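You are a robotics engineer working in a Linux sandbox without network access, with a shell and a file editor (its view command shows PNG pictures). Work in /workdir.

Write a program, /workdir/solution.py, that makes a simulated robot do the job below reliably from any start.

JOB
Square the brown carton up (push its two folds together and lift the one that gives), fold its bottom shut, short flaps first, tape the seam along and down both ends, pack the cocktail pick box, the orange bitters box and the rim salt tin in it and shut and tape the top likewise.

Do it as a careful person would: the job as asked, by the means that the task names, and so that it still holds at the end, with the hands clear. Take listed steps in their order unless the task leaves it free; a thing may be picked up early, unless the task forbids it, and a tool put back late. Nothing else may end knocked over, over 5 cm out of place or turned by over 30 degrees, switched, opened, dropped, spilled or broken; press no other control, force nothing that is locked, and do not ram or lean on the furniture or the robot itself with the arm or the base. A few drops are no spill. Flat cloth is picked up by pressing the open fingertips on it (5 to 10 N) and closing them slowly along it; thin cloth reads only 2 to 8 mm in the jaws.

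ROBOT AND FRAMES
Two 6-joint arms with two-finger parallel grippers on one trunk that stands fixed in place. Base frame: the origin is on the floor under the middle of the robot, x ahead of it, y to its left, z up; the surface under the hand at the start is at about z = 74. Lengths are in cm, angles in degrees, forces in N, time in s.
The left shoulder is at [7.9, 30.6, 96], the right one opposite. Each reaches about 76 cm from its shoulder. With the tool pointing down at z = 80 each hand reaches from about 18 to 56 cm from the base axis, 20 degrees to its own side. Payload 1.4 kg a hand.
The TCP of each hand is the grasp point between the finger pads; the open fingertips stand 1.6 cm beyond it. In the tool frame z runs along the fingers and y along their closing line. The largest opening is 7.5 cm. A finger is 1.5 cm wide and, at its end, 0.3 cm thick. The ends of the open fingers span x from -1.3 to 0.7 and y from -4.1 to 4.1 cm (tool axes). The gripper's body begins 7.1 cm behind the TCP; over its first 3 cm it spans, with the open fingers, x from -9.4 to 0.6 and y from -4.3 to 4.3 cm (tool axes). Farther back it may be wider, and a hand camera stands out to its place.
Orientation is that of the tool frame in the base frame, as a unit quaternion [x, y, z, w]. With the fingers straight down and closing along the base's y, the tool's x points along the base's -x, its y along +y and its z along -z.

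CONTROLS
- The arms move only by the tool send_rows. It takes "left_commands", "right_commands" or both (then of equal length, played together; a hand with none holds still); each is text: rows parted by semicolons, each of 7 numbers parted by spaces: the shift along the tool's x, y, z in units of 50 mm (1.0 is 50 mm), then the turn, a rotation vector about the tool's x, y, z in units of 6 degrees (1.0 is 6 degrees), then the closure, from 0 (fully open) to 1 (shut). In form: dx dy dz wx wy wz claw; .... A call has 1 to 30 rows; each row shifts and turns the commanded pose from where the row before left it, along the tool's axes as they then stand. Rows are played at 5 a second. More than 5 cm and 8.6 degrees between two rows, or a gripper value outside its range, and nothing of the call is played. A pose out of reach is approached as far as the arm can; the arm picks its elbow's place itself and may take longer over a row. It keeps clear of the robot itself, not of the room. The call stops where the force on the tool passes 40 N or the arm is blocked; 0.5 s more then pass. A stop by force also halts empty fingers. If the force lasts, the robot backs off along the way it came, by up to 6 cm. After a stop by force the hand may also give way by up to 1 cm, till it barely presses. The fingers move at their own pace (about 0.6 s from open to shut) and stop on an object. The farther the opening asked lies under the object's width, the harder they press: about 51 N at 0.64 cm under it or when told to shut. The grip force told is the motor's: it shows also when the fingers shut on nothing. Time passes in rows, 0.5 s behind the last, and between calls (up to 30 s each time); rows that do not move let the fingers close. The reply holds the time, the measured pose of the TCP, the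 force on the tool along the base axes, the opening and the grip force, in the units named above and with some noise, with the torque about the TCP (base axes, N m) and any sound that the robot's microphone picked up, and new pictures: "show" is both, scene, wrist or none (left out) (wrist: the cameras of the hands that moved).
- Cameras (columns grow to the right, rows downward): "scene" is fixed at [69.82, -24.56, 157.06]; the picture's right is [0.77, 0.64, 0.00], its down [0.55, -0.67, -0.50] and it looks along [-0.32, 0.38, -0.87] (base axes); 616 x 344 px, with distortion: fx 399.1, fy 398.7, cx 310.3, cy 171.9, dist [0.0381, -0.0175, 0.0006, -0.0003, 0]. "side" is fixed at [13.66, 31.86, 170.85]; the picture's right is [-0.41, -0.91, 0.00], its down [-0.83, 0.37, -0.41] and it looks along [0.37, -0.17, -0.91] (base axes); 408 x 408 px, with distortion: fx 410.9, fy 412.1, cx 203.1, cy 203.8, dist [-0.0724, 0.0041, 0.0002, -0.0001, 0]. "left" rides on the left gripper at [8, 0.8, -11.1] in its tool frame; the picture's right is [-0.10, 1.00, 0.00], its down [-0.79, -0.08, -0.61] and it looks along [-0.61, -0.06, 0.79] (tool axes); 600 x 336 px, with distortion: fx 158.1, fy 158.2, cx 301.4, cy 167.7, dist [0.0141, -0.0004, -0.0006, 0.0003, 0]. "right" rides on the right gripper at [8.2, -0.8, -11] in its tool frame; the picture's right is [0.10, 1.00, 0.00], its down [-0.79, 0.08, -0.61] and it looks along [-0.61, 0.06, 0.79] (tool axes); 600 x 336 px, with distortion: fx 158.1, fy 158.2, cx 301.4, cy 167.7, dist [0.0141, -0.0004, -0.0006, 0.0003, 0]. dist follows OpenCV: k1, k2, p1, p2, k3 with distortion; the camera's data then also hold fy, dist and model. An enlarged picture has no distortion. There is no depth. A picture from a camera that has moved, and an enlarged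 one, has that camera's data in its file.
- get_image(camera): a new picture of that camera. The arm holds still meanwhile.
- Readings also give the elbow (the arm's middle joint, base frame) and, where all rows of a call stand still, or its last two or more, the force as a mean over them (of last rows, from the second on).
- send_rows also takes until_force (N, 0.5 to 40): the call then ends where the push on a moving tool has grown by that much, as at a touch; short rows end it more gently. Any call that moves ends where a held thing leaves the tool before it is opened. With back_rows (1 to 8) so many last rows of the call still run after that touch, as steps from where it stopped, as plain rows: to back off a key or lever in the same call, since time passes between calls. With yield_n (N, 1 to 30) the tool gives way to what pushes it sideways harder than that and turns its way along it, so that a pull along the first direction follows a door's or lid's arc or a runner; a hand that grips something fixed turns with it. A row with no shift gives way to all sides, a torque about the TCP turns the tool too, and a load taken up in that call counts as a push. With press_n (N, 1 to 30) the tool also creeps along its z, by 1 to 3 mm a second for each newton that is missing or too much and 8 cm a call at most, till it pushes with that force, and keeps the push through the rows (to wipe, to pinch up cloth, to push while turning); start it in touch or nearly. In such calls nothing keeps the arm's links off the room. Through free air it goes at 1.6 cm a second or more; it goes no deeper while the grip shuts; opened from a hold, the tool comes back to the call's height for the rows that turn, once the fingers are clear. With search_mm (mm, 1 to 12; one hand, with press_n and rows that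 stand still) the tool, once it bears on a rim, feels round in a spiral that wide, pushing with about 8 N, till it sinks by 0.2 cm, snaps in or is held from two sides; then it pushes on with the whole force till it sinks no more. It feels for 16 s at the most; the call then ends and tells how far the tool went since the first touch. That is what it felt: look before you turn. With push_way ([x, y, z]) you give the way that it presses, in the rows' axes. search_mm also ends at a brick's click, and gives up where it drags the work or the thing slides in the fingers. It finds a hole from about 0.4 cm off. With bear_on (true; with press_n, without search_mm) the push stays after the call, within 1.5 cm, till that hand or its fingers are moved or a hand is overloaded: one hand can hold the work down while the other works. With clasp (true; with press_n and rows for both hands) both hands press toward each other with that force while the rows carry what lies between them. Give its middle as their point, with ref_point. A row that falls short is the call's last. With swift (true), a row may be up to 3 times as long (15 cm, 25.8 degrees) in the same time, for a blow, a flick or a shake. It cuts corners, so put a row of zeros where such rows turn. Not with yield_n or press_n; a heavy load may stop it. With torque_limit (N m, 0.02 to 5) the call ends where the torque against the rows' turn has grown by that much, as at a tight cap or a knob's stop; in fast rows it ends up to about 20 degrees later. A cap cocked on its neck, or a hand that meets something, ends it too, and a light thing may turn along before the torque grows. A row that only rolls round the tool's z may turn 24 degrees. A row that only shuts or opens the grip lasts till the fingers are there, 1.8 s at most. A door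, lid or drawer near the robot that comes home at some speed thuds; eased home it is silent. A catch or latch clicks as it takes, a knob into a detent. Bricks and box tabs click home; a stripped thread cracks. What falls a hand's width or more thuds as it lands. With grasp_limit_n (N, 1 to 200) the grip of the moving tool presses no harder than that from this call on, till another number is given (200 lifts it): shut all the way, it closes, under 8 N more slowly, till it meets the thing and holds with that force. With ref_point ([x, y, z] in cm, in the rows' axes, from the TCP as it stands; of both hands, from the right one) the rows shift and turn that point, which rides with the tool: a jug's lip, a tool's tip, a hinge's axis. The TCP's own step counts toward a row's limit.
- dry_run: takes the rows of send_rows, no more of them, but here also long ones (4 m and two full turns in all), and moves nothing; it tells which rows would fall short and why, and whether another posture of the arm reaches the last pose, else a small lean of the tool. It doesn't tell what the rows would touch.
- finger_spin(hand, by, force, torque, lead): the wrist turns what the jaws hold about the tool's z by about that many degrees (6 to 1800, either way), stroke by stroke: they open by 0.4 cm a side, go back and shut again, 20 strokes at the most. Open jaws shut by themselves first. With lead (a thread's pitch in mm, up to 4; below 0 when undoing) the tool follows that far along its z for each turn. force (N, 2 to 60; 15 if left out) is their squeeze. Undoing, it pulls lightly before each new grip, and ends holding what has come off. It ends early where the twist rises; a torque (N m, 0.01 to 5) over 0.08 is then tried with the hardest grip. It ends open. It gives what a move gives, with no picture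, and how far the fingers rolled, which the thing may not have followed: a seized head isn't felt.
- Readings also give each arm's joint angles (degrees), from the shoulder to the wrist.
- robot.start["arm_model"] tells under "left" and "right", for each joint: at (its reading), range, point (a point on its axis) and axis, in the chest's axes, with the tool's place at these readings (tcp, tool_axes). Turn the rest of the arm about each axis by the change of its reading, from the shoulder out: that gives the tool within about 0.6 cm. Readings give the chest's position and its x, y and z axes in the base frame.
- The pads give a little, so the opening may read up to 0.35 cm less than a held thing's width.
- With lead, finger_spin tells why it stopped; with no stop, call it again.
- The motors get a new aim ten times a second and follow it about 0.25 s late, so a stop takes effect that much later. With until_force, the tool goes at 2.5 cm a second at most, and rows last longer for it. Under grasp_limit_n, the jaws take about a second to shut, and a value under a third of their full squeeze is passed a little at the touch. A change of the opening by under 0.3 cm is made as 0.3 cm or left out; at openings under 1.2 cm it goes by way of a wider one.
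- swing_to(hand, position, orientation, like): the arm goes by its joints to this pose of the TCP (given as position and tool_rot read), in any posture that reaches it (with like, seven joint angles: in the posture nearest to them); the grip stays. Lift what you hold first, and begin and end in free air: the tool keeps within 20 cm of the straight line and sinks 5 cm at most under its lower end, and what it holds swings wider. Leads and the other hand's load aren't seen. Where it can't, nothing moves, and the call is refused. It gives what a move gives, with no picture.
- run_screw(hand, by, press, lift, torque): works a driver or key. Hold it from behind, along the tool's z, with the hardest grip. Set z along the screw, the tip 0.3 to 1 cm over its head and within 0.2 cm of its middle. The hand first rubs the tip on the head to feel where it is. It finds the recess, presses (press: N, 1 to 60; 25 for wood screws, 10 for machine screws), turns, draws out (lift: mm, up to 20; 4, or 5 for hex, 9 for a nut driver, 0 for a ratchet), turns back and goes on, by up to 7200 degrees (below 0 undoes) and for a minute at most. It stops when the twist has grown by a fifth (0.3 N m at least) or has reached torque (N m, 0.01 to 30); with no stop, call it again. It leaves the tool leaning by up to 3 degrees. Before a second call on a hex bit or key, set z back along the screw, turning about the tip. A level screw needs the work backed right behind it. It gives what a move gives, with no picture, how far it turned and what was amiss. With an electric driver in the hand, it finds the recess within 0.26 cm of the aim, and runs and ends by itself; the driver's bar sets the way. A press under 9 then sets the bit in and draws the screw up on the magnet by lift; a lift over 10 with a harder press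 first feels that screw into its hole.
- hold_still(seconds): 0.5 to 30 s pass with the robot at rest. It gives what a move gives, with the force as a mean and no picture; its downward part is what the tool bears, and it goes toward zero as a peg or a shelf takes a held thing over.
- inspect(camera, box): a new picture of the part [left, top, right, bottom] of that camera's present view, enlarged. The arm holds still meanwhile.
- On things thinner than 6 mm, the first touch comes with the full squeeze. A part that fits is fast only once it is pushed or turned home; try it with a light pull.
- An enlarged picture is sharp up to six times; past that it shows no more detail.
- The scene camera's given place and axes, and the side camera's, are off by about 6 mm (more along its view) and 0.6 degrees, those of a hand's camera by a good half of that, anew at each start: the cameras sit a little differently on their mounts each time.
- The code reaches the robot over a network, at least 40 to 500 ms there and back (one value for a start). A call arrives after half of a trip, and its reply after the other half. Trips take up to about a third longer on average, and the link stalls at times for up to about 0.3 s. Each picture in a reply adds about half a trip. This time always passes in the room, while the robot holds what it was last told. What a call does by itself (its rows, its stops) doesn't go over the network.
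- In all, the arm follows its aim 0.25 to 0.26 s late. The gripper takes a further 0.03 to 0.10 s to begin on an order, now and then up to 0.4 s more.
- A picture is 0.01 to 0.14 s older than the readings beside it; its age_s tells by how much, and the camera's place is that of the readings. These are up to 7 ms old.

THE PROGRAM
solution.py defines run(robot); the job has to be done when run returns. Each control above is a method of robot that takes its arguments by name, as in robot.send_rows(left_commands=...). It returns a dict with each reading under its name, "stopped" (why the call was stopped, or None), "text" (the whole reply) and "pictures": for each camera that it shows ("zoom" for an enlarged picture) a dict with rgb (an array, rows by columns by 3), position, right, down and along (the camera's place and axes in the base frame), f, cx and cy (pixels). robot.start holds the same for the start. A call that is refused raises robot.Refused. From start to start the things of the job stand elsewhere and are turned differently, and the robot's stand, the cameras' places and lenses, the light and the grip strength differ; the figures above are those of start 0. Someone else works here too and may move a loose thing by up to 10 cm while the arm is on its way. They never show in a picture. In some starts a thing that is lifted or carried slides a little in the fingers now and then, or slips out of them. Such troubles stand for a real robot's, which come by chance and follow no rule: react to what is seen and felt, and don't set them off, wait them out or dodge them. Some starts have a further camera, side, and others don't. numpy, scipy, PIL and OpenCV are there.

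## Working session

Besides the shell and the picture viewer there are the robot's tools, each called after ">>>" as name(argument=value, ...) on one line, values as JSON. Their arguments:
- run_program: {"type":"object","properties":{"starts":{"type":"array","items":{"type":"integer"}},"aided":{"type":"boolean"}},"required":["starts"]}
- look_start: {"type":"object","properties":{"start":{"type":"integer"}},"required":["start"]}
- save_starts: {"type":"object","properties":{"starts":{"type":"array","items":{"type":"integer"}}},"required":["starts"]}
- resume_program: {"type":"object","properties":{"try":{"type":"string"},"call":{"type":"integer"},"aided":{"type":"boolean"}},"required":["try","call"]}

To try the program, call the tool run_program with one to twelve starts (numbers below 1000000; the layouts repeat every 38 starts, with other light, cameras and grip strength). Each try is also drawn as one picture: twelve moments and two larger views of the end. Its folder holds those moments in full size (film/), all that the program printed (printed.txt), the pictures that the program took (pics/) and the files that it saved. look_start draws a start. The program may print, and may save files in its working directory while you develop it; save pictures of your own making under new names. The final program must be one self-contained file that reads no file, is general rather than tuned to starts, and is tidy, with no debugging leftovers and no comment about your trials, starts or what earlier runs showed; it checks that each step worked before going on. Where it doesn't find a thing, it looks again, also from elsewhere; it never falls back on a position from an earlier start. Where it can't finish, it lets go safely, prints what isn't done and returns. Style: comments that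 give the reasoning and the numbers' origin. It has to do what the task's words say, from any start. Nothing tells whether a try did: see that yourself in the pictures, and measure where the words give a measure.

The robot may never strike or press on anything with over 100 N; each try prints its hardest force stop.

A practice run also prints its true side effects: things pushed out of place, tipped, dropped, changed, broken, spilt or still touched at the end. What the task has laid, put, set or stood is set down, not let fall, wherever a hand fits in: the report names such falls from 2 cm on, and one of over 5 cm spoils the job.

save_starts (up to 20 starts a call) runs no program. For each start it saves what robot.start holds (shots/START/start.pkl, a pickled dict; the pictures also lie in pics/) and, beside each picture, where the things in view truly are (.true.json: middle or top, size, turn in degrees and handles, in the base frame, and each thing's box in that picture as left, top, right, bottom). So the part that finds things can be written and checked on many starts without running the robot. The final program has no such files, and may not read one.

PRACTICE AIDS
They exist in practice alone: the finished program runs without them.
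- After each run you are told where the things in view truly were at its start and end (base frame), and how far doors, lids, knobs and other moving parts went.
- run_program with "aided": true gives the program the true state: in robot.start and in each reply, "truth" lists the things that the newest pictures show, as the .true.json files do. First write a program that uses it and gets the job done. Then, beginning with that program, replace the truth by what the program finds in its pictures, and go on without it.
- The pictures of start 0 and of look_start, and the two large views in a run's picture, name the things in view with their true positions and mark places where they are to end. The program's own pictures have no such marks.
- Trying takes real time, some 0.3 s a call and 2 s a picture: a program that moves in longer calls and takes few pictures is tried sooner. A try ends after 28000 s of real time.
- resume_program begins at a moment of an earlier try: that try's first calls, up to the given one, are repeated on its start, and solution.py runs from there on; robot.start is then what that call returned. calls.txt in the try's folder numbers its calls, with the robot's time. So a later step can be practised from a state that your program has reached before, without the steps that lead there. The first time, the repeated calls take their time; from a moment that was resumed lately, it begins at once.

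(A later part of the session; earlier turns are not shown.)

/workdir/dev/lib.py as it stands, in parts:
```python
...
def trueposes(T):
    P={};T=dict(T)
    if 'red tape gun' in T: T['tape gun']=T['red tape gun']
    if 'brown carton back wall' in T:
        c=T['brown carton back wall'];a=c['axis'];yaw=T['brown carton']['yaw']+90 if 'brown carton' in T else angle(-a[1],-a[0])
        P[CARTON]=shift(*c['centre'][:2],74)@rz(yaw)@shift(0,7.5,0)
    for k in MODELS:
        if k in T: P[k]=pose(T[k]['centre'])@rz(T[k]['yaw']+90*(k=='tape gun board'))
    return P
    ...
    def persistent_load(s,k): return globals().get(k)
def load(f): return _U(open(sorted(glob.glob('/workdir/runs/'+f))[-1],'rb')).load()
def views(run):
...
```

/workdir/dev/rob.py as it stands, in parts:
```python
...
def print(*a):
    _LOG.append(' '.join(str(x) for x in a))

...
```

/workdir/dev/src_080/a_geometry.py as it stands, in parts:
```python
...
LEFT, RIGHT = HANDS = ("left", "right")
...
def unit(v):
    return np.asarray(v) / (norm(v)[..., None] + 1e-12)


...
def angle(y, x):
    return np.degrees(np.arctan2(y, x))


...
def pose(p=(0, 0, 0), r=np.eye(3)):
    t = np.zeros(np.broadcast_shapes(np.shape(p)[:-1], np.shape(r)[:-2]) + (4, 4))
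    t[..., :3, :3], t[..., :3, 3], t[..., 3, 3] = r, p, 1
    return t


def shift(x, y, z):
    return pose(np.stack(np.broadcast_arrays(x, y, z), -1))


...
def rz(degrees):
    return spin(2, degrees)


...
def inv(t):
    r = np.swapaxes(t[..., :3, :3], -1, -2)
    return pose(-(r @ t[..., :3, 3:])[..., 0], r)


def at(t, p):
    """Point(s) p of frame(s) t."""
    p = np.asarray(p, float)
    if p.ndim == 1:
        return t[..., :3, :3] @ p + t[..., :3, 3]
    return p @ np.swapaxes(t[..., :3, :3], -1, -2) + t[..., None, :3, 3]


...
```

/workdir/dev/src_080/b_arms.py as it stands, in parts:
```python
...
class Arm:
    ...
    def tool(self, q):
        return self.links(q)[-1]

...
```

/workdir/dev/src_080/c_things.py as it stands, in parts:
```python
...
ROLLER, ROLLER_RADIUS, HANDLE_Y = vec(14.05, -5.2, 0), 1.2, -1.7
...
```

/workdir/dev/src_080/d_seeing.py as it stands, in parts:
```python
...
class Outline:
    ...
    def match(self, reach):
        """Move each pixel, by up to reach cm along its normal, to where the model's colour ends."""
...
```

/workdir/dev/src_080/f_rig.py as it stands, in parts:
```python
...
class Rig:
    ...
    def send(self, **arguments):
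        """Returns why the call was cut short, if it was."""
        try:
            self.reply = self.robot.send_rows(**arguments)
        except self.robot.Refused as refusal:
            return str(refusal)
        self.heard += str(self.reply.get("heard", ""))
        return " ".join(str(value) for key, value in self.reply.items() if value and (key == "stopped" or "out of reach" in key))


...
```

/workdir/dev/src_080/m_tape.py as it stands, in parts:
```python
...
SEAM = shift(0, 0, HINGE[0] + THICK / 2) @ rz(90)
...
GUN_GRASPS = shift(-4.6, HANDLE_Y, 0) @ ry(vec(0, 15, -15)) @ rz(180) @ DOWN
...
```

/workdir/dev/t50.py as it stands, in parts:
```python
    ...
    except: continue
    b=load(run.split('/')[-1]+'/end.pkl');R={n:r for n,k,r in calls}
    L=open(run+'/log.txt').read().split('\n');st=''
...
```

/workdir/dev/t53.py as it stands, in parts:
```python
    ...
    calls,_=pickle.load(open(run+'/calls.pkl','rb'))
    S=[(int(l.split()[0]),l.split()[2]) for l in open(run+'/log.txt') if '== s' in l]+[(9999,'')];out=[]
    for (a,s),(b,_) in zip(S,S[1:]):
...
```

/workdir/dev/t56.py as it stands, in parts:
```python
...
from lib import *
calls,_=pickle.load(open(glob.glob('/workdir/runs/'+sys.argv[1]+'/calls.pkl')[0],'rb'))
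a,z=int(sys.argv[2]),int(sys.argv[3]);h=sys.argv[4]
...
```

```bash
cd /workdir/src && cat g_bench.py b_arms.py
```

```text
# ---------------------------------------------------------------- the workbench

# Drawn back over their shoulders, the arms hide little of the table.
PARKED = vec(-8, -25, 112, 62, 0, 0)
# The room that a ball likes to have: little at a fingertip, whose place is known best.
ROOM = np.concatenate([np.full((PART_OF < 4).sum(), 2.), np.clip(.3 + .1 * norm(HAND[:, :3] - TIP), 0, 1.5)])
GUARDED = RADII + .7 * (PART_OF < 5)  # the robot stops its links well short of the other arm's
STEPS = np.s_
ENOUGH = .2  # the least share of the room and the leeway it likes with which a move is made
FAIR = .45  # with this share, no better place for the work is looked for


def aligned_to(x, z):
    """The turn that takes a tool's x and z to these directions."""
    return pose(r=np.column_stack([x, np.cross(z, x), z]))


DOWN = aligned_to(-EX, -EZ)


def any_way(tilts):
    """Turns of the tool, with its axis so far from straight down."""
    toward, tilt, roll = choices(range(0, 360, 30), tilts, range(0, 360, 30))
    return rz(toward) @ ry(tilt) @ rz(roll) @ DOWN


def table_of(steps):
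    """A list over steps of poses over options, as one table [option, step]."""
    return np.stack(np.broadcast_arrays(*steps), -3).reshape(-1, len(steps), 4, 4)


class Stroke:
    """The ways in which a hand might do its part of a step, in the frame of the thing it works on.

    tools[option, step] are the hand's poses, and for each step there is the thing's model, the
    jaws' opening and the force that the point touch exerts. So many balls of each finger as
    touching says may meet the thing and the table. liking ranks options that all have room.
    grasps numbers the options by how the hand holds the thing, and lines by the line in which it
    pushes, which two hands must share. With slack, the hand may come that much nearer.
    """

    def __init__(self, tools, scenes, widths=0., forces=(0, 0, 0), touch=TIP, touching=2, liking=0., cargo=NOTHING,
                 grasps=0, lines=0, slack=0.):
        options, steps = tools.shape[:2]
        self.widths, self.forces = np.zeros(steps) + widths, np.zeros((steps, 3)) + forces
        self.scenes, self.touch, self.cargo, self.slack = scenes, touch, cargo, slack
        self.shy = np.ones(len(RADII) + len(cargo), bool)
        self.shy[len(RADII):] = False
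        for finger in (6, 7):
            self.shy[np.flatnonzero(PART_OF == finger)[:touching]] = False
        mine = np.flatnonzero(PART_OF >= 4)
        merit = np.ones(options)
        for step in np.random.default_rng(0).permutation(steps):
            left = merit > ENOUGH
            room = gaps(at(tools[left, step], hand_balls(self.widths[step])), scenes[step]) - HAND[:, 3] + slack
            through = room.min(1) < -.8  # more than the balls stand out from the real finger
            merit[left] = np.minimum(merit[left], (room / ROOM[mine])[:, self.shy[mine]].min(1)) * ~through
        keep = merit > ENOUGH
        self.tools, self.merit, self.liking = tools[keep], merit[keep], (np.zeros(options) + liking)[keep]
        self.grasps, self.lines = (np.zeros(options, int) + grasps)[keep], (np.zeros(options) + lines)[keep]


class Plan:
    """One option of a stroke, for one arm, with the thing in the given frame (or frames, step by step)."""

    def __init__(self, hand, stroke, option, frames, merit, liking, balls):
        self.hand, self.stroke, self.tools, self.merit = hand, stroke, stroke.tools[option], merit
        self.frames, self.grasp, self.line = np.broadcast_to(frames, self.tools.shape), stroke.grasps[option], stroke.lines[option]
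        self.liking, self.balls, self.radii = liking, balls, np.append(GUARDED, stroke.cargo[:, 3])
        self.extra_force = np.zeros(3)

    def forces(self):
        return (self.frames[:, :3, :3] @ self.stroke.forces[..., None])[..., 0] + self.extra_force


def liked(result):
    merit, plans = result
    return merit + sum(plan.liking for plan in plans)


def best_pair(plans, others):
    """The best two plans, for different hands, that can be played together, and their merit."""
    if len(plans) > len(others):
        merit, pair = best_pair(others, plans)
        return merit, pair[::-1]
    best = -1, -1, ()
    if plans:
        balls = np.array([other.balls for other in others], np.float32)
        merits, likings, lines = np.array([(other.merit, other.liking, other.line) for other in others]).T
        for plan in plans:
            hopeful = np.flatnonzero((np.minimum(plan.merit, merits) + plan.liking + likings > best[0] + .02) & (lines == plan.line))
            if len(hopeful):
                apart = gap_between(plan.balls, plan.radii, balls[hopeful], others[0].radii).min(1)
                merit = np.minimum(np.minimum(plan.merit, merits[hopeful]), (apart - 1) / 2.5)
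                score = np.where(merit > ENOUGH, merit + plan.liking + likings[hopeful], -1)
                if score.max() > best[0]:
                    best = score.max(), merit[score.argmax()], (plan, others[hopeful[score.argmax()]])
    return best[1:]


class Bench:
    """What stands where, and how the hands move among it."""

    def __init__(self, rig):
        self.rig, self.random = rig, np.random.default_rng(0)
        self.poses, self.models, self.walls, self.off_table = {}, dict(MODELS), [], []
        self.cargo, self.held, self.packed = {hand: NOTHING for hand in HANDS}, {}, {}
        self.folds, self.side, self.homes = dict(opening=2, upper=OPEN, lower=OPEN), 1, {}
        self.snags = []  # how a hand was turned to its work when that failed; such turns are liked less

    def solids(self, *left_out):
        return [part for name, t in self.poses.items() if name not in left_out for part in moved(t, self.models[name])]

    def body(self, hand):
        return Body(self.rig.arms[hand], self.rig.opening(hand), self.cargo[hand])

    def plans(self, hand, stroke, frames, things=(CARTON,), most=120):
        """The stroke's options that the arm can follow, best first. The things are those it works with."""
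        arm = self.rig.arms[hand]
        frames = np.broadcast_to(frames, stroke.tools.shape[1:])
        some = np.unique(np.linspace(0, len(frames) - 1, 6).round().astype(int))
        options = np.arange(len(stroke.tools))
        liking = stroke.liking - sum(.15 * (norm(stroke.tools[:, 0, :3, :3] - snag).max(1) < .3) for snag in self.snags)
        for step in some[[0, -1]]:
            options = options[arm.leeway(arm.joints(frames[step] @ stroke.tools[options, step])) > 8 * ENOUGH]
        q = arm.joints(frames @ stroke.tools[options])
        merit = np.minimum(stroke.merit[options], arm.leeway(q).min(1) / 8)
        merit[(np.abs(np.diff(q, axis=1)) > 40).any((1, 2))] = 0
        picks = np.argsort(-merit - liking[options] - .3 * (options * .618 % 1))  # mixed, so as not to be all alike
        picks = picks[merit[picks] > ENOUGH][:most]
        if not len(picks):
            return []
        q, options = q[picks], options[picks]
        body = Body(arm, stroke.widths[some], stroke.cargo)
        balls = body.balls(q[:, some])
        room = gaps(balls, self.solids(*things) + self.walls + CEILING)
        room[..., stroke.shy] = np.minimum(room, balls[..., 2] - TABLE)[..., stroke.shy]
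        for i in {0, len(some) // 2, len(some) - 1}:
            thing, links = moved(frames[some[i]], stroke.scenes[some[i]]), body.part < 4
            slack = 3 * stroke.slack  # the links' balls are coarser than the hand's
            room[:, i, links] = np.minimum(room[:, i, links], gaps(balls[:, i, links], thing) + slack)
        room = (room - body.radii) / np.append(ROOM, np.ones(len(stroke.cargo)))
        merit = np.minimum.reduce([merit[picks], room[..., body.part > 0].min((1, 2)), own_gap(body, balls).min(1) / 2.5])
        if stroke.forces.any():  # the robot judges the postures that it is told, not those that it takes
            led = q + arm.torques(q, [(6, stroke.touch, (frames[:, :3, :3] @ stroke.forces[..., None])[..., 0])]) * (SOFTNESS + arm.flex)
            told = own_gap(Body(arm), Body(arm).balls(led[:, norm(stroke.forces).argmax()]))
            merit = np.minimum.reduce([merit, (arm.leeway(led).min(1) + 3) / 8, told / 2])
        return [Plan(hand, stroke, options[i], frames, merit[i], liking[options[i]], balls[i])
                for i in np.argsort(-merit - liking[options]) if merit[i] > ENOUGH]

    def room(self, hand):
        """The function that tells how much room the arm has in a posture."""
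        body, other = self.body(hand), self.body(OTHER[hand])
        there, solids = other.balls(self.rig.aim[OTHER[hand]]), self.solids() + self.walls + TABLE_TOP + CEILING

        def room(q):
            balls = body.balls(q)
            return np.minimum.reduce([(gaps(balls, solids) - body.radii)[..., body.part > 0].min(-1), own_gap(body, balls) + 1,
                                      gap_between(balls, body.radii, there, other.radii)])
        return room

    def go(self, hand, goal, speed=22.):
        if np.abs(goal - self.rig.aim[hand]).max() < .05:
            return
        for wanted in (3, 2, 1.5):
            if path := route(self.rig.aim[hand], goal, self.room(hand), wanted, self.random):
                break
        else:
            raise Trouble(f"the {hand} arm finds no free way")
        self.rig.move({hand: np.repeat(path[1:], 2, 0)}, speed)  # a row's pause at each bend
        self.rig.mend_command(hand)

    def grip(self, widths, **options):
        widths = {hand: width for hand, width in widths.items() if abs(width - self.rig.width[hand]) > .01}
        if widths:
            self.rig.move({hand: [self.rig.aim[hand]] for hand in widths}, widths=widths, rest=4, **options)

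    def postures(self, plan):
        return self.rig.arms[plan.hand].joints(plan.frames @ plan.tools)

    def lag(self, plan, step):
        """The way from the hand's working point to where the plan has it at that step."""
        return at(plan.frames[step] @ plan.tools[step], plan.stroke.touch) - at(self.rig.tool(plan.hand), plan.stroke.touch)

    def stand_by(self, hand, plan=None):
        """Draw the arm back, out of the plan's way, with its camera toward the carton as far as may be."""
        toward = angle(*(place(self.poses[CARTON]) - MOUNT[hand])[1::-1])
        lean, turn = choices((0, 25, 45), np.arange(0, 130, 10) * (1 if hand == LEFT else -1))
        q = PARKED + np.outer(toward - PARKED[0] + turn, (1, 0, 0, 0, 0, 0)) + np.outer(lean, (0, 1, -.5, 0, 0, 0))
        q = q[self.rig.arms[hand].leeway(q) > 5]
        body, room = self.body(hand), self.room(hand)(q)
        if plan:
            room = np.minimum(room, gap_between(body.balls(q)[:, None], body.radii, plan.balls, plan.radii).min(1) / 2)
        self.go(hand, q[np.minimum(room, 3.5).argmax()])

    def draw_back(self):
        for hand in 2 * HANDS:  # either may be in the other's way
            with contextlib.suppress(Trouble):
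                self.stand_by(hand)

    def back_out(self, hands):
        """Withdraw the hands along their fingers; together, or one would shove what is between them."""
        paths = {}
        for hand in hands:
            arm, body = self.rig.arms[hand], self.body(hand)
            q = arm.joints(self.rig.tool(hand) @ shift(0, 0, -np.arange(9.)))
            free = np.cumprod((arm.leeway(q[1:]) > 0) & (own_gap(body, body.balls(q[1:])) > 0))
            paths[hand] = q[np.cumsum(free)]
        with contextlib.suppress(Blocked):
            self.grip({hand: 5 for hand in hands if hand not in self.held and .2 < self.rig.width[hand] < 5})
            self.rig.move(paths, 5)

    @contextlib.contextmanager
    def attempt(self, plans):
        """For moves whose outcome is looked at afterward: if one is cut short, the hands draw back."""
        try:
            yield
        except Blocked as reason:
            note('BLOCKED', reason, ctruth())
            self.snags += [plan.tools[0, :3, :3] for plan in plans]
            self.back_out([plan.hand for plan in plans])
            self.draw_back()

    def clear_way(self, plan):
        other = self.body(OTHER[plan.hand])
        if gap_between(plan.balls, plan.radii, other.balls(self.rig.aim[other.arm.hand]), other.radii).min() < 5:
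            self.stand_by(other.arm.hand, plan)

    def ready(self, *plans):
        """Bring the hands to the beginnings of their plans, and an idle hand out of the way."""
        self.grip({plan.hand: plan.stroke.widths[0] for plan in plans if plan.stroke.widths[0] < self.rig.width[plan.hand]})
        self.clear_way(plans[0])
        for plan in plans:
            self.go(plan.hand, self.postures(plan)[0])
        self.grip({plan.hand: plan.stroke.widths[0] for plan in plans})

    def play(self, plans, part=STEPS[1:], speed=5., **options):
        """Play that part of the plans' steps."""
        self.rig.move({plan.hand: self.postures(plan)[part] for plan in plans}, speed,
                      {plan.hand: [(plan.stroke.touch, plan.forces()[part])] for plan in plans},
                      {plan.hand: plan.stroke.widths[part] for plan in plans}, **options)

    def follow(self, plans, part):
        """Play the steps one by one against an unknown resistance. The wrists give 1 cm to about 2.5 N."""
        plans = [copy.copy(plan) for plan in plans]
        for step in np.arange(len(plans[0].tools))[part]:
            self.play(plans, [step], rest=0)
            note('follow', step, *[vec(norm(self.lag(plan, step)), norm(plan.extra_force)) for plan in plans], ctruth())
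            for plan in plans:
                plan.extra_force = plan.extra_force + 2 * self.lag(plan, step)
                if norm(plan.extra_force) > 14:
                    raise Blocked(f"the {plan.hand} hand is held back")


# ---------------------------------------------------------------- the arms
# Link lengths and ranges are those of robot.start["arm_model"]. The joints are: azimuth,
# shoulder, elbow, wrist pitch, wrist swing and roll. A posture q holds their true angles.

MOUNT = {LEFT: vec(6, 30, 96), RIGHT: vec(6, -30, 96)}
LOW = vec(-148, -88, 25, -88, -88, -118)
HIGH = vec(148, 118, 175, 88, 88, 118)
LINKS = [(shift(0, 0, 0), 2, 1), (shift(2, 0, 0), 1, 1), (shift(0, 0, 26.4), 1, 1),
         (shift(-6, 0, 24.5), 1, 1), (shift(0, 0, 7.4), 0, -1), (shift(0, 0, 0), 2, 1)]
TOOL = shift(4.4, 0, 16.63)
TIP, WIDE = vec(0, 0, 1.6), 7.5
WEIGHTS = [(1, (0, 0, 13), 12.7), (2, (-6, 0, 12), 9.8), (3, (-3, 0, 5), 7.8), (5, (0, 0, 6), 8.8)]
SOFTNESS = np.degrees(1 / vec(260, 260, 260, 12, 12, 10))  # degrees that a motor gives per N m

# What the motors' readings leave out, as usual value and spread: the joints' zeros, their
# flex per N m, the arm's seat on the trunk and the camera's on the hand.
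FAULTS, FAULT_SPREADS = np.array(
    [(0, 1), (0, 1), (0, 1), (0, 3), (0, 2), (0, 5)]
    + [(.03, .001), (.035, .03), (.02, .03), (.45, .25), (.9, .3), (.5, .001)]
    + [(0, .6), (0, .4), (-.35, .3), (0, .5), (-1.2, .5), (0, .001)]
    + [(0, .3)] * 3 + [(0, .35)] * 3).T


class Arm:
    """The kinematics of one arm with its faults; without them, as the robot believes it to be."""

    def __init__(self, hand, faults=0 * FAULTS):
        self.hand, self.faults = hand, faults
        self.zeros, self.flex, seat, camera = np.split(faults, (6, 12, 18))
        self.base, self.camera_seat = pose(MOUNT[hand]) @ nudge(seat), nudge(camera)

    def links(self, q):
        """The frames of the six links and the tool."""
        t, frames = self.base, []
        for i, (step, axis, sign) in enumerate(LINKS):
            t = t @ step @ spin(axis, sign * q[..., i])
            frames.append(t)
        return frames + [t @ TOOL]

    def tool(self, q):
        return self.links(q)[-1]

    def joints(self, t):
        """Closed-form inverse of tool. Beyond reach, the elbow leaves its range."""
        t = inv(self.base) @ t
        x, z, wrist = t[..., :3, 0], t[..., :3, 2], at(t, -place(TOOL))
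        azimuth = angle(wrist[..., 1], wrist[..., 0])
        out = np.stack([cos(azimuth), sin(azimuth), 0 * azimuth], -1)
        pitch = wrap(angle(dot(z, out), z[..., 2]) - 130) + 130
        swing = np.degrees(np.arcsin(np.clip(dot(z, np.cross(EZ, out)), -1, 1)))
        unrolled = cos(pitch)[..., None] * out - sin(pitch)[..., None] * EZ
        roll = angle(dot(np.cross(unrolled, x), z), dot(unrolled, x))
        r, h = dot(wrist, out) - 2 - 7.4 * sin(pitch), wrist[..., 2] - 7.4 * cos(pitch)
        upper, fore = 26.4, np.hypot(6, 24.5)
        c = (r * r + h * h - upper ** 2 - fore ** 2) / (2 * upper * fore)
        bend = np.degrees(np.arccos(np.clip(c, -1, 1)))
        shoulder = angle(r, h) - angle(fore * sin(bend), upper + fore * cos(bend))
        elbow = bend + angle(6, 24.5)
        return np.stack([azimuth, shoulder, elbow - 200 * np.maximum(c - 1, 0),
                         pitch - shoulder - elbow, swing, roll], -1)

    def leeway(self, q):
        """Degrees to the nearest end of a joint's range."""
        return np.minimum(q - self.zeros - LOW, HIGH + self.zeros - q).min(-1)

    def torques(self, q, loads):
        """The joints' torques for exerting these (link, point on it, force) loads."""
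        frames, torque = self.links(q), 0 * q
        axes = np.stack([sign * f[..., :3, axis] for f, (_, axis, sign) in zip(frames, LINKS)], -2)
        pivots = np.stack([place(f) for f in frames[:6]], -2)
        for link, point, force in loads:
            lever = at(frames[link], point)[..., None, :] - pivots
            torque = torque + dot(axes, np.cross(lever, force[..., None, :])) / 100 * (np.arange(6) <= link)
        return torque

    def misreading(self, q):
        """True angles less read ones, for an empty hand."""
        weights = [(link, point, weight * EZ) for link, point, weight in WEIGHTS]
        return self.zeros - self.flex * self.torques(q, weights)


def beads(a, b, count):
    return list(np.linspace(a, b, count))


# The arm as balls (x, y, z, radius) in the frames of its links, measured from pictures.
ARM_BALLS = [np.array(balls) for balls in (
    [(0, 0, -7, 3.8), (1, 0, -1, 4.8)],
    beads((0, 0, 6, 3.4), (0, 0, 21, 3.4), 5) + [(0, 0, 26.4, 4.8)],
    [(-4.5, 0, 3, 4.6)] + beads((-6, 0, 8, 3.3), (-6, 0, 20, 3.3), 4) + [(-6, 0, 24.5, 4.5)],
    [(-3.5, 0, 3.5, 3.6), (-6.8, 0, 7.4, 3.7)])]
# In the tool's frame: the wrist, the gripper's body with its camera, and one finger from its
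# tip to its heel, with y counted from its inner face.
WRIST = [(-4.4, 0, -16.6, 3.6), (-4.4, 0, -12.6, 3.6)]
PALM = ([(x, y, -8.4, 1.9) for x in (-7.8, -4.4, -1) for y in (-2.9, 0, 2.9)]
        + beads((1.5, 0, -11.5, 1), (5.5, 0, -11.5, 1), 3) + [(8.6, 0, -11.8, 1.5)])
FINGER = np.array([(0, .15, 1.2, .45), (-.3, .3, .2, .6), (-.3, .5, -1.2, .85), (-1.7, .5, -1, .8),
                   (-.5, .9, -3, 1.1), (-3.4, 1, -2.6, 1.2), (-.9, 1.4, -5.3, 1.5),
                   (-4.4, 1.4, -4.6, 1.6), (-6.4, 1.2, -3.9, 1.3), (-8.4, 1.2, -4.5, 1.3)])
PARTS = ARM_BALLS + [WRIST, PALM, FINGER, FINGER * (1, -1, 1, 1)]
PART_OF = np.repeat(range(len(PARTS)), [len(part) for part in PARTS])
RADII, HAND = np.concatenate(PARTS)[:, 3], np.concatenate(PARTS[4:])
NOTHING = np.zeros((0, 4))


def hand_balls(width):
    side = (1. * (PART_OF == 6) - (PART_OF == 7))[PART_OF >= 4]
    return HAND[:, :3] + np.multiply.outer(width, side)[..., None] / 2 * EY


class Body:
    """An arm with its jaws at some width and, as balls in the tool's frame, what it carries."""

    def __init__(self, arm, width=0., cargo=NOTHING):
        self.arm, self.hand, self.cargo = arm, hand_balls(width), cargo[:, :3]
        self.radii = np.concatenate([RADII, cargo[:, 3]])
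        self.part = np.concatenate([PART_OF, np.full(len(cargo), 8)])

    def balls(self, q):
        frames = self.arm.links(q)
        return np.concatenate([at(frame, balls[:, :3]) for frame, balls in zip(frames, ARM_BALLS)]
                              + [at(frames[6], self.hand), at(frames[6], self.cargo)], -2)
```

```bash
cd /workdir/dev && cat > t57.py <<'E'
"""per taping pass: lean of the gun and the roller's height at the near leg and the far edge"""
import sys,re
from lib import *
np.set_printoptions(precision=1)
for run in sys.argv[1:]:
  for d in sorted(glob.glob('/workdir/runs/'+run+'*')):
    try: calls,_=pickle.load(open(d+'/calls.pkl','rb'));b=load(d.split('/')[-1]+'/end.pkl')
    except Exception as e: continue
    R={n:r for n,k,r in calls if k=='send_rows'};out=[]
    def st(n):
        b.rig.reply=R[n];G=b.rig.tool(RIGHT)@inv(GUN_GRASPS[0]);return '%.0f z%.1f %s'%(np.degrees(np.arccos(-G[2,0])),at(G,ROLLER)[2],str(R[n].get('heard','')).replace('rip','r').replace('snap','S').replace(', ',''))
    for l in open(d+'/log.txt'):
        m=re.match(r'(\d+) \[(\w+), (\w+), (\w+), (\w+)\]',l)
        if m and len(out)<5:
            n=int(m[1]);out.append(f'{n}:'+''.join(x[0] for x in m.groups()[1:])+' '+st(n-1).split()[0]+'>'+st(n)+'>'+st(n+1))
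    print(d[-7:],' | '.join(out))
E
python3 t57.py 079 080
```

```text
start41 417:TTTT 63>64 z89.7 rr>52 z86.7 r | 900:TTTT 56>67 z85.4 rr>49 z84.3 r
start54 368:TTTT 56>56 z89.8 rr>27 z86.9 rS | 710:TTTT 56>57 z82.2 rr>29 z79.0 rSrS
start55 486:TTTT 55>56 z89.9 rr>27 z86.8 rS | 785:TTTT 63>64 z82.4 rr>36 z78.9 rSrS
start57 
start60 328:TTTT 56>58 z91.7 r>27 z87.2 S | 406:TTTT 56>57 z91.7 r>27 z87.4 S | 493:TTTT 55>57 z91.7 r>27 z87.5 S | 555:TTTT 63>65 z90.2 rr>32 z87.1 rS | 910:TTTT 56>57 z84.4 r>36 z79.1 rSrS
start62 370:TTTT 56>57 z89.9 rr>27 z87.0 rS
start63 398:TTTT 56>57 z89.9 rr>27 z87.0 S | 442:TTTT 56>56 z90.0 rr>27 z86.9 rS | 798:TTTT 56>56 z82.5 rr>27 z79.5 rS
start66 397:TTTT 63>69 z92.0 r>52 z88.8  | 442:TTTT 64>74 z92.9 rr>65 z92.4 r
start69 321:TTTT 56>57 z90.0 rr>28 z87.0 rS | 632:TTTT 56>57 z82.4 rr>30 z79.3 rSrSrS
start70 393:TTTT 56>56 z89.8 rr>32 z86.8 rS | 706:TTTT 56>57 z82.4 rr>31 z79.2 rS
start72 349:TTTT 56>57 z89.7 rr>28 z86.7 rS
start75 331:TTTT 56>56 z89.8 rr>29 z86.7 rS
start38 287:TTTT 57>57 z89.7 rr>27 z86.9 rS | 574:TTFT 64>72 z85.4 r>39 z85.1 rr | 622:TTTT 64>66 z82.5 rr>31 z79.2 rSrS
start39 372:TTTT 56>57 z90.3 rr>28 z87.0 rS | 684:TTTT 56>57 z82.5 rr>29 z79.5 rS
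start40 329:TTTT 56>56 z89.9 rr>33 z86.8 rS | 650:TTTT 56>56 z82.4 rr>29 z79.4 rS
start42 299:TTTT 64>65 z89.8 r>36 z86.5 rS | 619:TTTT 62>65 z82.6 rr>46 z79.1 rSrSrSr
start43 332:TTTT 56>57 z89.9 rr>30 z86.8 rS | 656:TTTT 64>65 z82.4 rr>33 z79.2 rSrS
start44 287:TTTT 63>65 z89.7 rr>38 z86.6 rS | 576:TTTT 63>65 z82.4 rr>35 z79.0 rS
start45 393:TTTF 55>59 z91.9 >36 z92.0  | 443:TTTF 55>58 z91.8 >37 z92.1  | 493:TTTF 55>58 z91.9 >37 z92.2  | 549:TTTT 55>58 z91.9 r>37 z92.2  | 600:TTTT 55>58 z91.9 r>36 z92.2 
start46 310:TTTT 56>56 z90.1 rr>28 z87.1 rS | 639:TTTT 56>57 z82.3 rr>27 z79.5 rrS
start48 359:TTTT 56>57 z90.0 rr>34 z86.9 rrS | 672:TTTT 63>65 z82.4 rr>32 z79.1 rSrS
start49 306:TTTT 55>57 z89.9 rr>29 z87.0 rS | 629:TTTT 56>63 z85.4 rr>40 z85.5 r | 677:TTTT 56>58 z84.7 r>29 z79.7 S | 730:TTTT 56>58 z84.7 r>29 z79.6 rS
start51 325:TTTT 62>65 z90.0 rr>35 z86.7 rS
start52 336:TTTT 63>65 z90.0 rr>32 z86.6 rS | 691:TTTT 63>65 z82.2 rr>30 z79.0 rSrS
```

```bash
cd /workdir/dev && cat > t57.py <<'E'
"""per taping pass: roller (seam frame of the true carton) on top at the far end, and after the corner"""
import sys,re
from lib import *
np.set_printoptions(precision=1)
rows=[]
for run in sys.argv[1:]:
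  for d in sorted(glob.glob('/workdir/runs/'+run+'*')):
    try: calls,_=pickle.load(open(d+'/calls.pkl','rb'));b=load(d.split('/')[-1]+'/end.pkl')
    except Exception as e: continue
    R={n:r for n,k,r in calls if k=='send_rows'};k=0
    def gun(n):
        b.rig.reply=R[n];return b.rig.tool(RIGHT)@inv(GUN_GRASPS[0])
    hd=lambda n:str(R[n].get('heard','')).replace('rip','r').replace('snap','S').replace(', ','')
    for l in open(d+'/log.txt'):
        m=re.match(r'(\d+) \[(\w+), (\w+), (\w+), (\w+)\]',l)
        if m and k<4:
            k+=1;n=int(m[1]);c=[t for j,_,r in calls if j<n for t in r.get('truth',[]) if t['name']=='brown carton'][-1]
            G=gun(n-1);x=-G[:3,0]*(1,1,0);x=unit(x);S=pose(c['centre'])@rz(angle(x[1],x[0]))@shift(0,0,SEAM[2,3])
            p=[at(inv(S)@gun(j),ROLLER)[[0,2]] for j in (n-1,n,n+1)]
            rows.append((p[1][1]-p[0][1],f'{d[-2:]} {n} '+''.join(x[0] for x in m.groups()[1:])+' %.0f '%np.degrees(np.arccos(-G[2,0]))+f'{p[0]} {p[1]} {hd(n)} {p[2]} {hd(n+1)}'))
for _,s in sorted(rows)[8:]: print(s)
E
python3 t57.py 079 080
```

```text
38 287 TTTT 57 [8.2 0.8] [12.2 -2.1] rr [13.1 -4.9] rS
42 299 TTTT 64 [7.1 0.9] [10.5 -2. ] r [10.7 -5.3] rS
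52 691 TTTT 63 [7.9 0.7] [11.4 -2.2] rr [12.1 -5.4] rSrS
69 632 TTTT 56 [7.3 0.8] [11.3 -2.1] rr [12.  -5.1] rSrSrS
38 622 TTTT 64 [8.  0.9] [11.4 -2. ] rr [12.1 -5.2] rSrS
48 672 TTTT 63 [8.1 0.8] [11.5 -2.1] rr [12.1 -5.3] rSrS
40 329 TTTT 56 [7.5 0.9] [11.4 -1.9] rr [11.8 -5.1] rS
55 486 TTTT 55 [8.7 0.9] [12.1 -1.9] rr [12.9 -5. ] rS
46 639 TTTT 56 [8.3 0.8] [11.9 -2.1] rr [12.7 -5. ] rrS
44 576 TTTT 63 [8.2 0.7] [11.5 -2.1] rr [11.9 -5.4] rS
49 306 TTTT 55 [7.7 0.8] [11.  -1.9] rr [11.7 -4.9] rS
42 619 TTTT 62 [7.6 0.9] [10.6 -1.8] rr [10.6 -5.3] rSrSrSr
75 331 TTTT 56 [8.1 0.6] [11.7 -2.1] rr [12.3 -5.1] rS
63 798 TTTT 56 [7.5 0.8] [11.2 -1.9] rr [12.4 -5. ] rS
43 332 TTTT 56 [8.1 0.8] [11.7 -1.9] rr [12.3 -5.1] rS
62 370 TTTT 56 [8.2 0.8] [11.8 -1.9] rr [12.7 -4.9] rS
54 710 TTTT 56 [7.9 0.5] [11.6 -2.2] rr [12.3 -5.4] rSrS
46 310 TTTT 56 [8.7 0.9] [12.3 -1.8] rr [13.1 -4.8] rS
63 398 TTTT 56 [7.6 0.7] [11.  -1.9] rr [12.  -4.8] S
69 321 TTTT 56 [7.7 0.8] [11.2 -1.8] rr [12.2 -4.8] rS
63 442 TTTT 56 [7.2 0.7] [10.9 -1.9] rr [11.9 -4.9] rS
54 368 TTTT 56 [7.7 0.6] [11.4 -2. ] rr [12.1 -4.9] rS
52 336 TTTT 63 [8.  0.7] [11.7 -1.9] rr [12.2 -5.2] rS
48 359 TTTT 56 [8.1 0.7] [11.7 -1.8] rr [12.1 -5. ] rrS
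39 684 TTTT 56 [7.2 0.5] [10.9 -2. ] rr [11.8 -4.9] rS
51 325 TTTT 62 [8.1 0.6] [11.1 -1.8] rr [11.6 -5.2] rS
39 372 TTTT 56 [7.5 0.5] [10.8 -1.6] rr [11.7 -4.8] rS
60 555 TTTT 63 [7.6 0.4] [10.9 -1.6] rr [11.4 -4.7] rS
66 397 TTTT 63 [7. 1.] [10.   0.2] r [10.3 -3.1] 
49 730 TTTT 56 [6.9 1. ] [10.4  0.2] r [11.4 -4.9] rS
49 677 TTTT 56 [6.8 1. ] [10.3  0.3] r [11.4 -4.7] S
45 443 TTTF 55 [8.5 0.6] [11.  -0.1]  [10.3  0.3] 
45 493 TTTF 55 [8.5 0.6] [11.1  0. ]  [10.4  0.4] 
60 328 TTTT 56 [7.3 0.5] [10.6 -0.1] r [13.9 -4.7] S
60 406 TTTT 56 [7.3 0.4] [10.5 -0.1] r [13.7 -4.4] S
45 549 TTTT 55 [8.5 0.6] [11.1  0. ] r [10.4  0.4] 
60 493 TTTT 55 [7.5 0.5] [10.6 -0.1] r [14.  -4.3] S
45 393 TTTF 55 [8.4 0.5] [10.7  0. ]  [10.2  0.2] 
41 900 TTTT 56 [7.1 1.1] [7.3 0.9] rr [ 4.7 -0.1] r
66 442 TTTT 64 [6.8 1. ] [7.7 1. ] rr [5.5 0.6] r
49 629 TTTT 56 [6.7 0.9] [7.7 1. ] rr [6.4 1.1] r
38 574 TTFT 64 [7.9 0.9] [9.2 1. ] r [9.3 0.6] rr
```

```bash
cd /workdir/dev && ./W 080_start51 416 453; cat ../src/l_handle.py ../src/n_pack.py
```

```text
416 packed cocktail pick box 0.92 72 -1.7
416 == s6 pack the orange bitters box 1084s cpu 89
416 take orange bitters box 0.46 left
423 locate orange bitters box 0.84 1 0.3
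429 heard thud
429 MISHAP Blocked('stopped in row 28 (left hand): the held thing left the tool; the commanded pose is now the measured 
436 locate orange bitters box 0.73 1 -0.6
440 fetch orange bitters box -1 0.20 False
440 MISHAP Trouble('the hands cannot get at the orange bitters box') reach_for:2038 < lower_in:2398 < put_in:2421
445 fetch orange bitters box -1 0.20 False
445 MISHAP Trouble('the hands cannot get at the orange bitters box') reach_for:2038 < lower_in:2398 < put_in:2421
449 fetch orange bitters box -1 0.20 False
449 MISHAP Trouble('the hands cannot get at the orange bitters box') reach_for:2038 < lower_in:2398 < put_in:2421
449 GAVE UP pack the orange bitters box the hands cannot get at the orange bitters box


# ---------------------------------------------------------------- taking up and setting down

GUN_WEIGHT, GUN_MIDDLE = 3.6, vec(2.5, -.5, 0)
LIFT = 5.
MISSES = [shift(1.5 * cos(way), 1.5 * sin(way), 0) for way in (0, 120, 240)]  # a thing lands a little off its aim


def nearer_hand(t):
    return min(HANDS, key=lambda hand: norm(MOUNT[hand] - place(t)))


def locate(bench, name, hand=None):
    """Find a loose thing anew; if it does not show from here, look for it with that hand's camera."""
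    views = pictures(bench)
    for _ in range(3):
        t, model, others = bench.poses[name], bench.models[name], bench.solids(name)
        x, share, count = fit(lambda x: moved(slid(t, x), model), (2, 2, 10), views, others)
        results = [(share * (count > 15), slid(t, x))]
        if first(results[0]) < .5:
            results += [find(model, views, vec(*place(t)[:2], TABLE + base + RESTS[name]), 16, TURNS[name], others)[::-1]
                        for base in (BOARD, 0)]
        share, t = max(results, key=first)
        note('locate', name, share, len(results), terr(name, t))
        if share > .35:
            bench.poses[name] = t
            return
        views += tour(bench, hand or nearer_hand(t), place(bench.poses[name]), 3)
    raise Trouble(f"the {name} is lost from sight")


def grasping(name, tools, liking=0., grasps=None):
    """Come down on a thing with open jaws. Played backward, it is letting go."""
    above = shift(0, 0, LIFT) @ tools
    return Stroke(table_of([above, shift(0, 0, LIFT / 2) @ tools, tools]), 3 * [MODELS[name]], min(WIDTHS[name] + 2.6, WIDE),
                  touching=10, liking=liking, grasps=np.arange(len(tools)) if grasps is None else grasps)


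@functools.cache
def grasp_tools(name):
    """The ways to hold a thing, as the tool's poses in its frame, and how they are liked.

    Leaning sideways, the hand reaches farther. Its hold is then good enough only to fetch the thing.
    """
    along, heights = {TAPE_GUN: ((-6.5, -8, -10), [-1.6]), PICKS: (np.arange(-3, 3.1, .75), [-.3]),
                      BITTERS: (range(-3, 4), (-.4, .7)), SALT: ([-.2], (-.4, .6))}[name]
    gun = name == TAPE_GUN
    square = choices(along, heights, (0, 180) if gun else [0], (-50, -40, -30, -20, -10, *range(0, 33, 4)), [0])
    leaning = choices([0], [0], [0], range(-45, 31, 15), (-30, -18, 18, 30))
    x, z, yaw, pitch, lean = np.hstack([square, leaning]) if name == BITTERS else square
    return (tips_at(x, HANDLE_Y * gun, z, rz(yaw) @ rx(lean) @ ry(pitch) @ DOWN),
            -np.abs(pitch) / 300 - np.abs(x) / 40 - (z - z.min()) / 12 - np.abs(lean) / 100)


@functools.cache
def any_grasp(name):
    tools, liking = grasp_tools(name)
    grasps, alike = choices(range(len(tools)), range(0, 360, PERIODS[name]))
    grasps = grasps.astype(int)
    return grasping(name, rz(alike) @ tools[grasps], liking[grasps], grasps)


def matching(takes, leaves):
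    """The merit of the best plans for taking and for leaving a thing that hold it alike, and those plans."""
    best = {plan.grasp: plan for plan in leaves[::-1]}
    pairs = [(plan, best[plan.grasp]) for plan in takes if plan.grasp in best]
    return max([(min(a.merit, b.merit), (a, b)) for a, b in pairs], key=liked, default=(-1, ()))


def reach_for(bench, name, planner):
    """Bring a hand over the thing, and see that it has stayed put meanwhile. Returns the planner's plans."""
    for _ in range(4):
        t = bench.poses[name]
        merit, plans = planner(t)
        if not plans:
            raise Trouble(f"the hands cannot get at the {name}")
        note('take', name, merit, plans[0].hand)
        bench.ready(plans[0])
        locate(bench, name, plans[0].hand)
        change = bench.poses[name] @ inv(t)
        if norm(at(change @ t, BALLS[name][:, :3]) - at(t, BALLS[name][:, :3])).max() < 1.2:
            plans[0].frames = change @ plans[0].frames
            bench.ready(plans[0])
            return plans
    raise Trouble(f"the {name} does not stay put")


def take(bench, name, plan):
    rig, hand, t = bench.rig, plan.hand, bench.poses[name]
    bench.play([plan])
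    bench.grip({hand: 0}, grasp_limit_n=200 if name == TAPE_GUN else 15)  # the goods' boxes are thin
    held = inv(plan.frames[-1] @ plan.tools[-1]) @ t
    bench.held[hand] = name, held, plan
    if not holds(bench, hand):
        del bench.held[hand]
        bench.grip({hand: WIDE})
        bench.play([plan], STEPS[::-1])
        raise Trouble(f"the fingers have missed the {name}")
    bench.homes.setdefault(name, bench.poses.pop(name))
    bench.cargo[hand] = cargo_of(name, held)
    rig.borne[hand] = [(at(held, GUN_MIDDLE), GUN_WEIGHT * EZ) if name == TAPE_GUN else (place(held), EZ)]
    rig.move({hand: bench.postures(plan)[::-1]}, 5)


def cargo_of(name, held):
    return np.column_stack([at(held, BALLS[name][:, :3]), BALLS[name][:, 3]])


def holds(bench, hand):
    """Tell whether the jaws are as wide as the thing. The pads give a little; jaws that lean on it stay wider."""
    name, held, _ = bench.held[hand]
    return -.6 < bench.rig.opening(hand) - WIDTHS[name] < .4 + 2.5 * abs(held[1, 2])


def let_go(bench, hand, width):
    del bench.held[hand]
    bench.cargo[hand], bench.rig.borne[hand] = NOTHING, []
    bench.rig.move({hand: [bench.rig.aim[hand]]}, 4)
    bench.grip({hand: width})


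def set_down(bench, plan):
    hand, name = plan.hand, bench.held[plan.hand][0]
    bench.clear_way(plan)
    bench.go(hand, bench.postures(plan)[0], 15)
    bench.rig.move({hand: bench.postures(plan)}, 4)
    let_go(bench, hand, plan.stroke.widths[-1])
    bench.poses[name] = plan.frames[-1]
    bench.play([plan], STEPS[::-1], 8)


def empty_hands(bench):
    """Put what is still held back where it was taken from, and find what has fallen."""
    for hand, (name, held, plan) in list(bench.held.items()):
        if holds(bench, hand):
            set_down(bench, plan)
        else:
            t = bench.rig.tool(hand) @ held
            let_go(bench, hand, WIDE)
            bench.poses[name] = shift(t[0, 3], t[1, 3], TABLE + RESTS[name]) @ rz(heading(t))
            bench.draw_back()
            locate(bench, name)


def fetching(bench, name, hand, start):
    """The planner for taking the thing from the start to some goal."""
    def plans(t):
        return bench.plans(hand, any_grasp(name), t, [name], 200)

    takes = plans(start)
    return lambda goal: matching(takes, takes and plans(goal))


def transfer(bench, name, goal):
    plans = reach_for(bench, name, lambda t: max([fetching(bench, name, hand, t)(goal) for hand in HANDS], key=liked))
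    take(bench, name, plans[0])
    set_down(bench, plans[1])
    locate(bench, name)


def resting_places(bench, name):
    """Poses in which the thing lies free, wholly on a board or wholly on the table; the nearest first."""
    t, balls = bench.poses[name], BALLS[name]
    x, y, turn, base = choices(range(-30, 31, 2), range(-30, 31, 2), np.arange(0, PERIODS[name], 20) - PERIODS[name] // 40 * 20, (0, BOARD))
    poses = shift(t[0, 3] + x, t[1, 3] + y, TABLE + base + RESTS[name]) @ rz(heading(t) + turn)
    order = np.argsort(np.hypot(x, y) + np.abs(turn) / 15)
    poses, base = poses[order], base[order]
    points, foot = at(poses, balls[:, :3]), balls[:, 3] > RESTS[name] - .1
    off_boards = gaps(points[:, foot] * (1, 1, 0) + TABLE * EZ, bench.solids(*set(bench.poses) - {GUN_BOARD, GIFT_BOARD}))
    steady = np.where(base > 0, off_boards.max(1) < .1, (off_boards - balls[foot, 3]).min(1) > 1.5)
    steady &= gaps(points[:, foot], bench.off_table).min(1) > 4
    room = gaps(points, bench.solids(name, GUN_BOARD, GIFT_BOARD) + bench.walls + TRUNK) - balls[:, 3]
    return poses[steady & (room.min(1) > 3)]


def within_reach(bench, name, planner):
    """If the planner cannot well take the thing where it lies, lay it where it can."""
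    for _ in range(3):
        t = bench.poses[name]
        if (merit := planner(t)[0]) > .3:
            return
        fetchers = [fetching(bench, name, hand, t) for hand in HANDS]
        judges = [lambda goal, miss=miss: planner(goal @ miss)[0] for miss in MISSES]
        goal, better = best_of(resting_places(bench, name), judges + [lambda goal: max(fetch(goal)[0] for fetch in fetchers)], .7)
        note('fetch', name, merit, better, goal is not None and (place(goal) - place(t), heading(goal) - heading(t)))
        if goal is None or better < merit + .1:
            return
        transfer(bench, name, goal)


# ---------------------------------------------------------------- packing
# The whole hand goes into the carton. It fits only lengthwise, and leaning toward the middle line.
# The two tall goods keep out of the sweep of the short flap at -y, so that this can be creased deep.

FLOOR = -HINGE[1] + THICK / 2
RIM = HINGE[0] + FLAP
BERTHS = {PICKS: (-3.2, -3.5), BITTERS: (2.1, 2), SALT: (-3.4, 6.1)}  # or mirrored across the middle line


def berth(name, side):
    x, y = BERTHS[name]
    return shift(side * x, y, FLOOR + RESTS[name]) @ rz(90)


def packing(bench, name, side):
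    """Lower the thing on the middle line, then swing it out to its berth.

    Above the rim the hand may be tilted, since the arm cannot hold it upright so high. The thing
    is let go a little above the floor, which keeps the hand's camera off the rim.
    """
    tools, goal = grasp_tools(name)[0], berth(name, side)
    ways, yaws = ([180], (11, 17, 23)) if name == SALT else ((0, 180), [0])
    grasps, way, yaw, lean, drop, entry = choices(np.flatnonzero((tools[:, 0, 2] < 0) & (tools[:, 1, 2] == 0)), ways, yaws, vec(-6, 0, 6) + {PICKS: 21, BITTERS: 8, SALT: 11}[name], (1, 1.5), range(0, 360, 60))
    grasps, steps, outward = grasps.astype(int), [], np.sign(goal[0, 3])
    for lift in np.linspace(RIM - FLOOR + 2.5, 0, 12):
        out, high = np.interp(lift, (2.5, 9), (1, 0)), np.interp(lift, (11, 19), (0, 1))
        steps.append(shift(goal[0, 3] * out, goal[1, 3] * (1 - high / 2), goal[2, 3] + lift + drop)
                     @ rz(entry) @ rx(18 * high) @ rz(-entry) @ ry(-outward * out * lean)
                     @ rz(90 + way - outward * out * yaw) @ tools[grasps])
    scene = bench.models[CARTON] + [part for other in GOODS[:GOODS.index(name)] for part in moved(berth(other, side), MODELS[other])]
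    return Stroke(table_of(steps), len(steps) * [scene], WIDTHS[name] + .8, touching=0, liking=-drop / 4, grasps=grasps, slack=.3)


def packing_planner(bench):
    """The planner for the goods that are still out. In place of plans, it tells how the berths are best laid out."""
    layouts = [(0, bench.side)] if bench.packed else list(itertools.product((0, 180), (1, -1)))
    names = [name for name in GOODS if name not in bench.packed]
    strokes = {side: [packing(bench, name, side) for name in names] for _, side in layouts[:2]}
    near = nearer_hand(bench.poses[names[0]])
    weights = {near: 1, OTHER[near]: .6}  # the other hand may need the goods passed over

    def plan(frame):
        def judge(index, layout):
            hand, (turn, side) = layout
            return weights[hand] * best_plan(bench, hand, strokes[side][index], frame @ rz(turn))[0]

        layout, merit = best_of(itertools.product(HANDS, layouts), [functools.partial(judge, i) for i in range(len(names))])
        return (merit, layout[1]) if layout else (-1, layouts[0])
    return plan


def lower_in(bench, name):
    turn, bench.side = position(bench, packing_planner)(bench.poses[CARTON])[1]
    turn_frame(bench, turn)
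    stroke = packing(bench, name, bench.side)
    packs = {hand: bench.plans(hand, stroke, bench.poses[CARTON], most=999) for hand in HANDS}

    def planner(t):
        return max([matching(bench.plans(hand, any_grasp(name), t, [name], 999), packs[hand]) for hand in HANDS], key=liked)

    within_reach(bench, name, planner)
    taking, plan = reach_for(bench, name, planner)
    take(bench, name, taking)
    bench.clear_way(plan)
    bench.go(plan.hand, bench.postures(plan)[0], 15)
    look(bench)
    plan.frames = np.broadcast_to(bench.poses[CARTON], plan.tools.shape)
    bench.rig.move({plan.hand: bench.postures(plan)}, 6)
    if not holds(bench, plan.hand):
        raise Trouble(f"the {name} has slipped")
    let_go(bench, plan.hand, plan.stroke.widths[-1])
    bench.poses[name] = t = bench.poses[CARTON] @ berth(name, bench.side)
    bench.play([plan], STEPS[::-1], 7)
    _, share, count = fit(lambda x: moved(slid(t, x), MODELS[name]), (2, 2, 10), look(bench), bench.solids(name))
    note('packed', name, share, count, terr(name, t))
    if count > 30 and share < .2:  # mostly, the walls hide much of it
        locate(bench, name)


def put_in(bench, name):
    def inside():
        return (np.abs(place(inv(bench.poses[CARTON]) @ bench.poses[name])) < (7.5, 10.5, 9)).all()

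    if not inside():
        lower_in(bench, name)
    if not inside():
        raise Trouble(f"the {name} is not in the carton")
    bench.packed[name] = bench.poses.pop(name)
```

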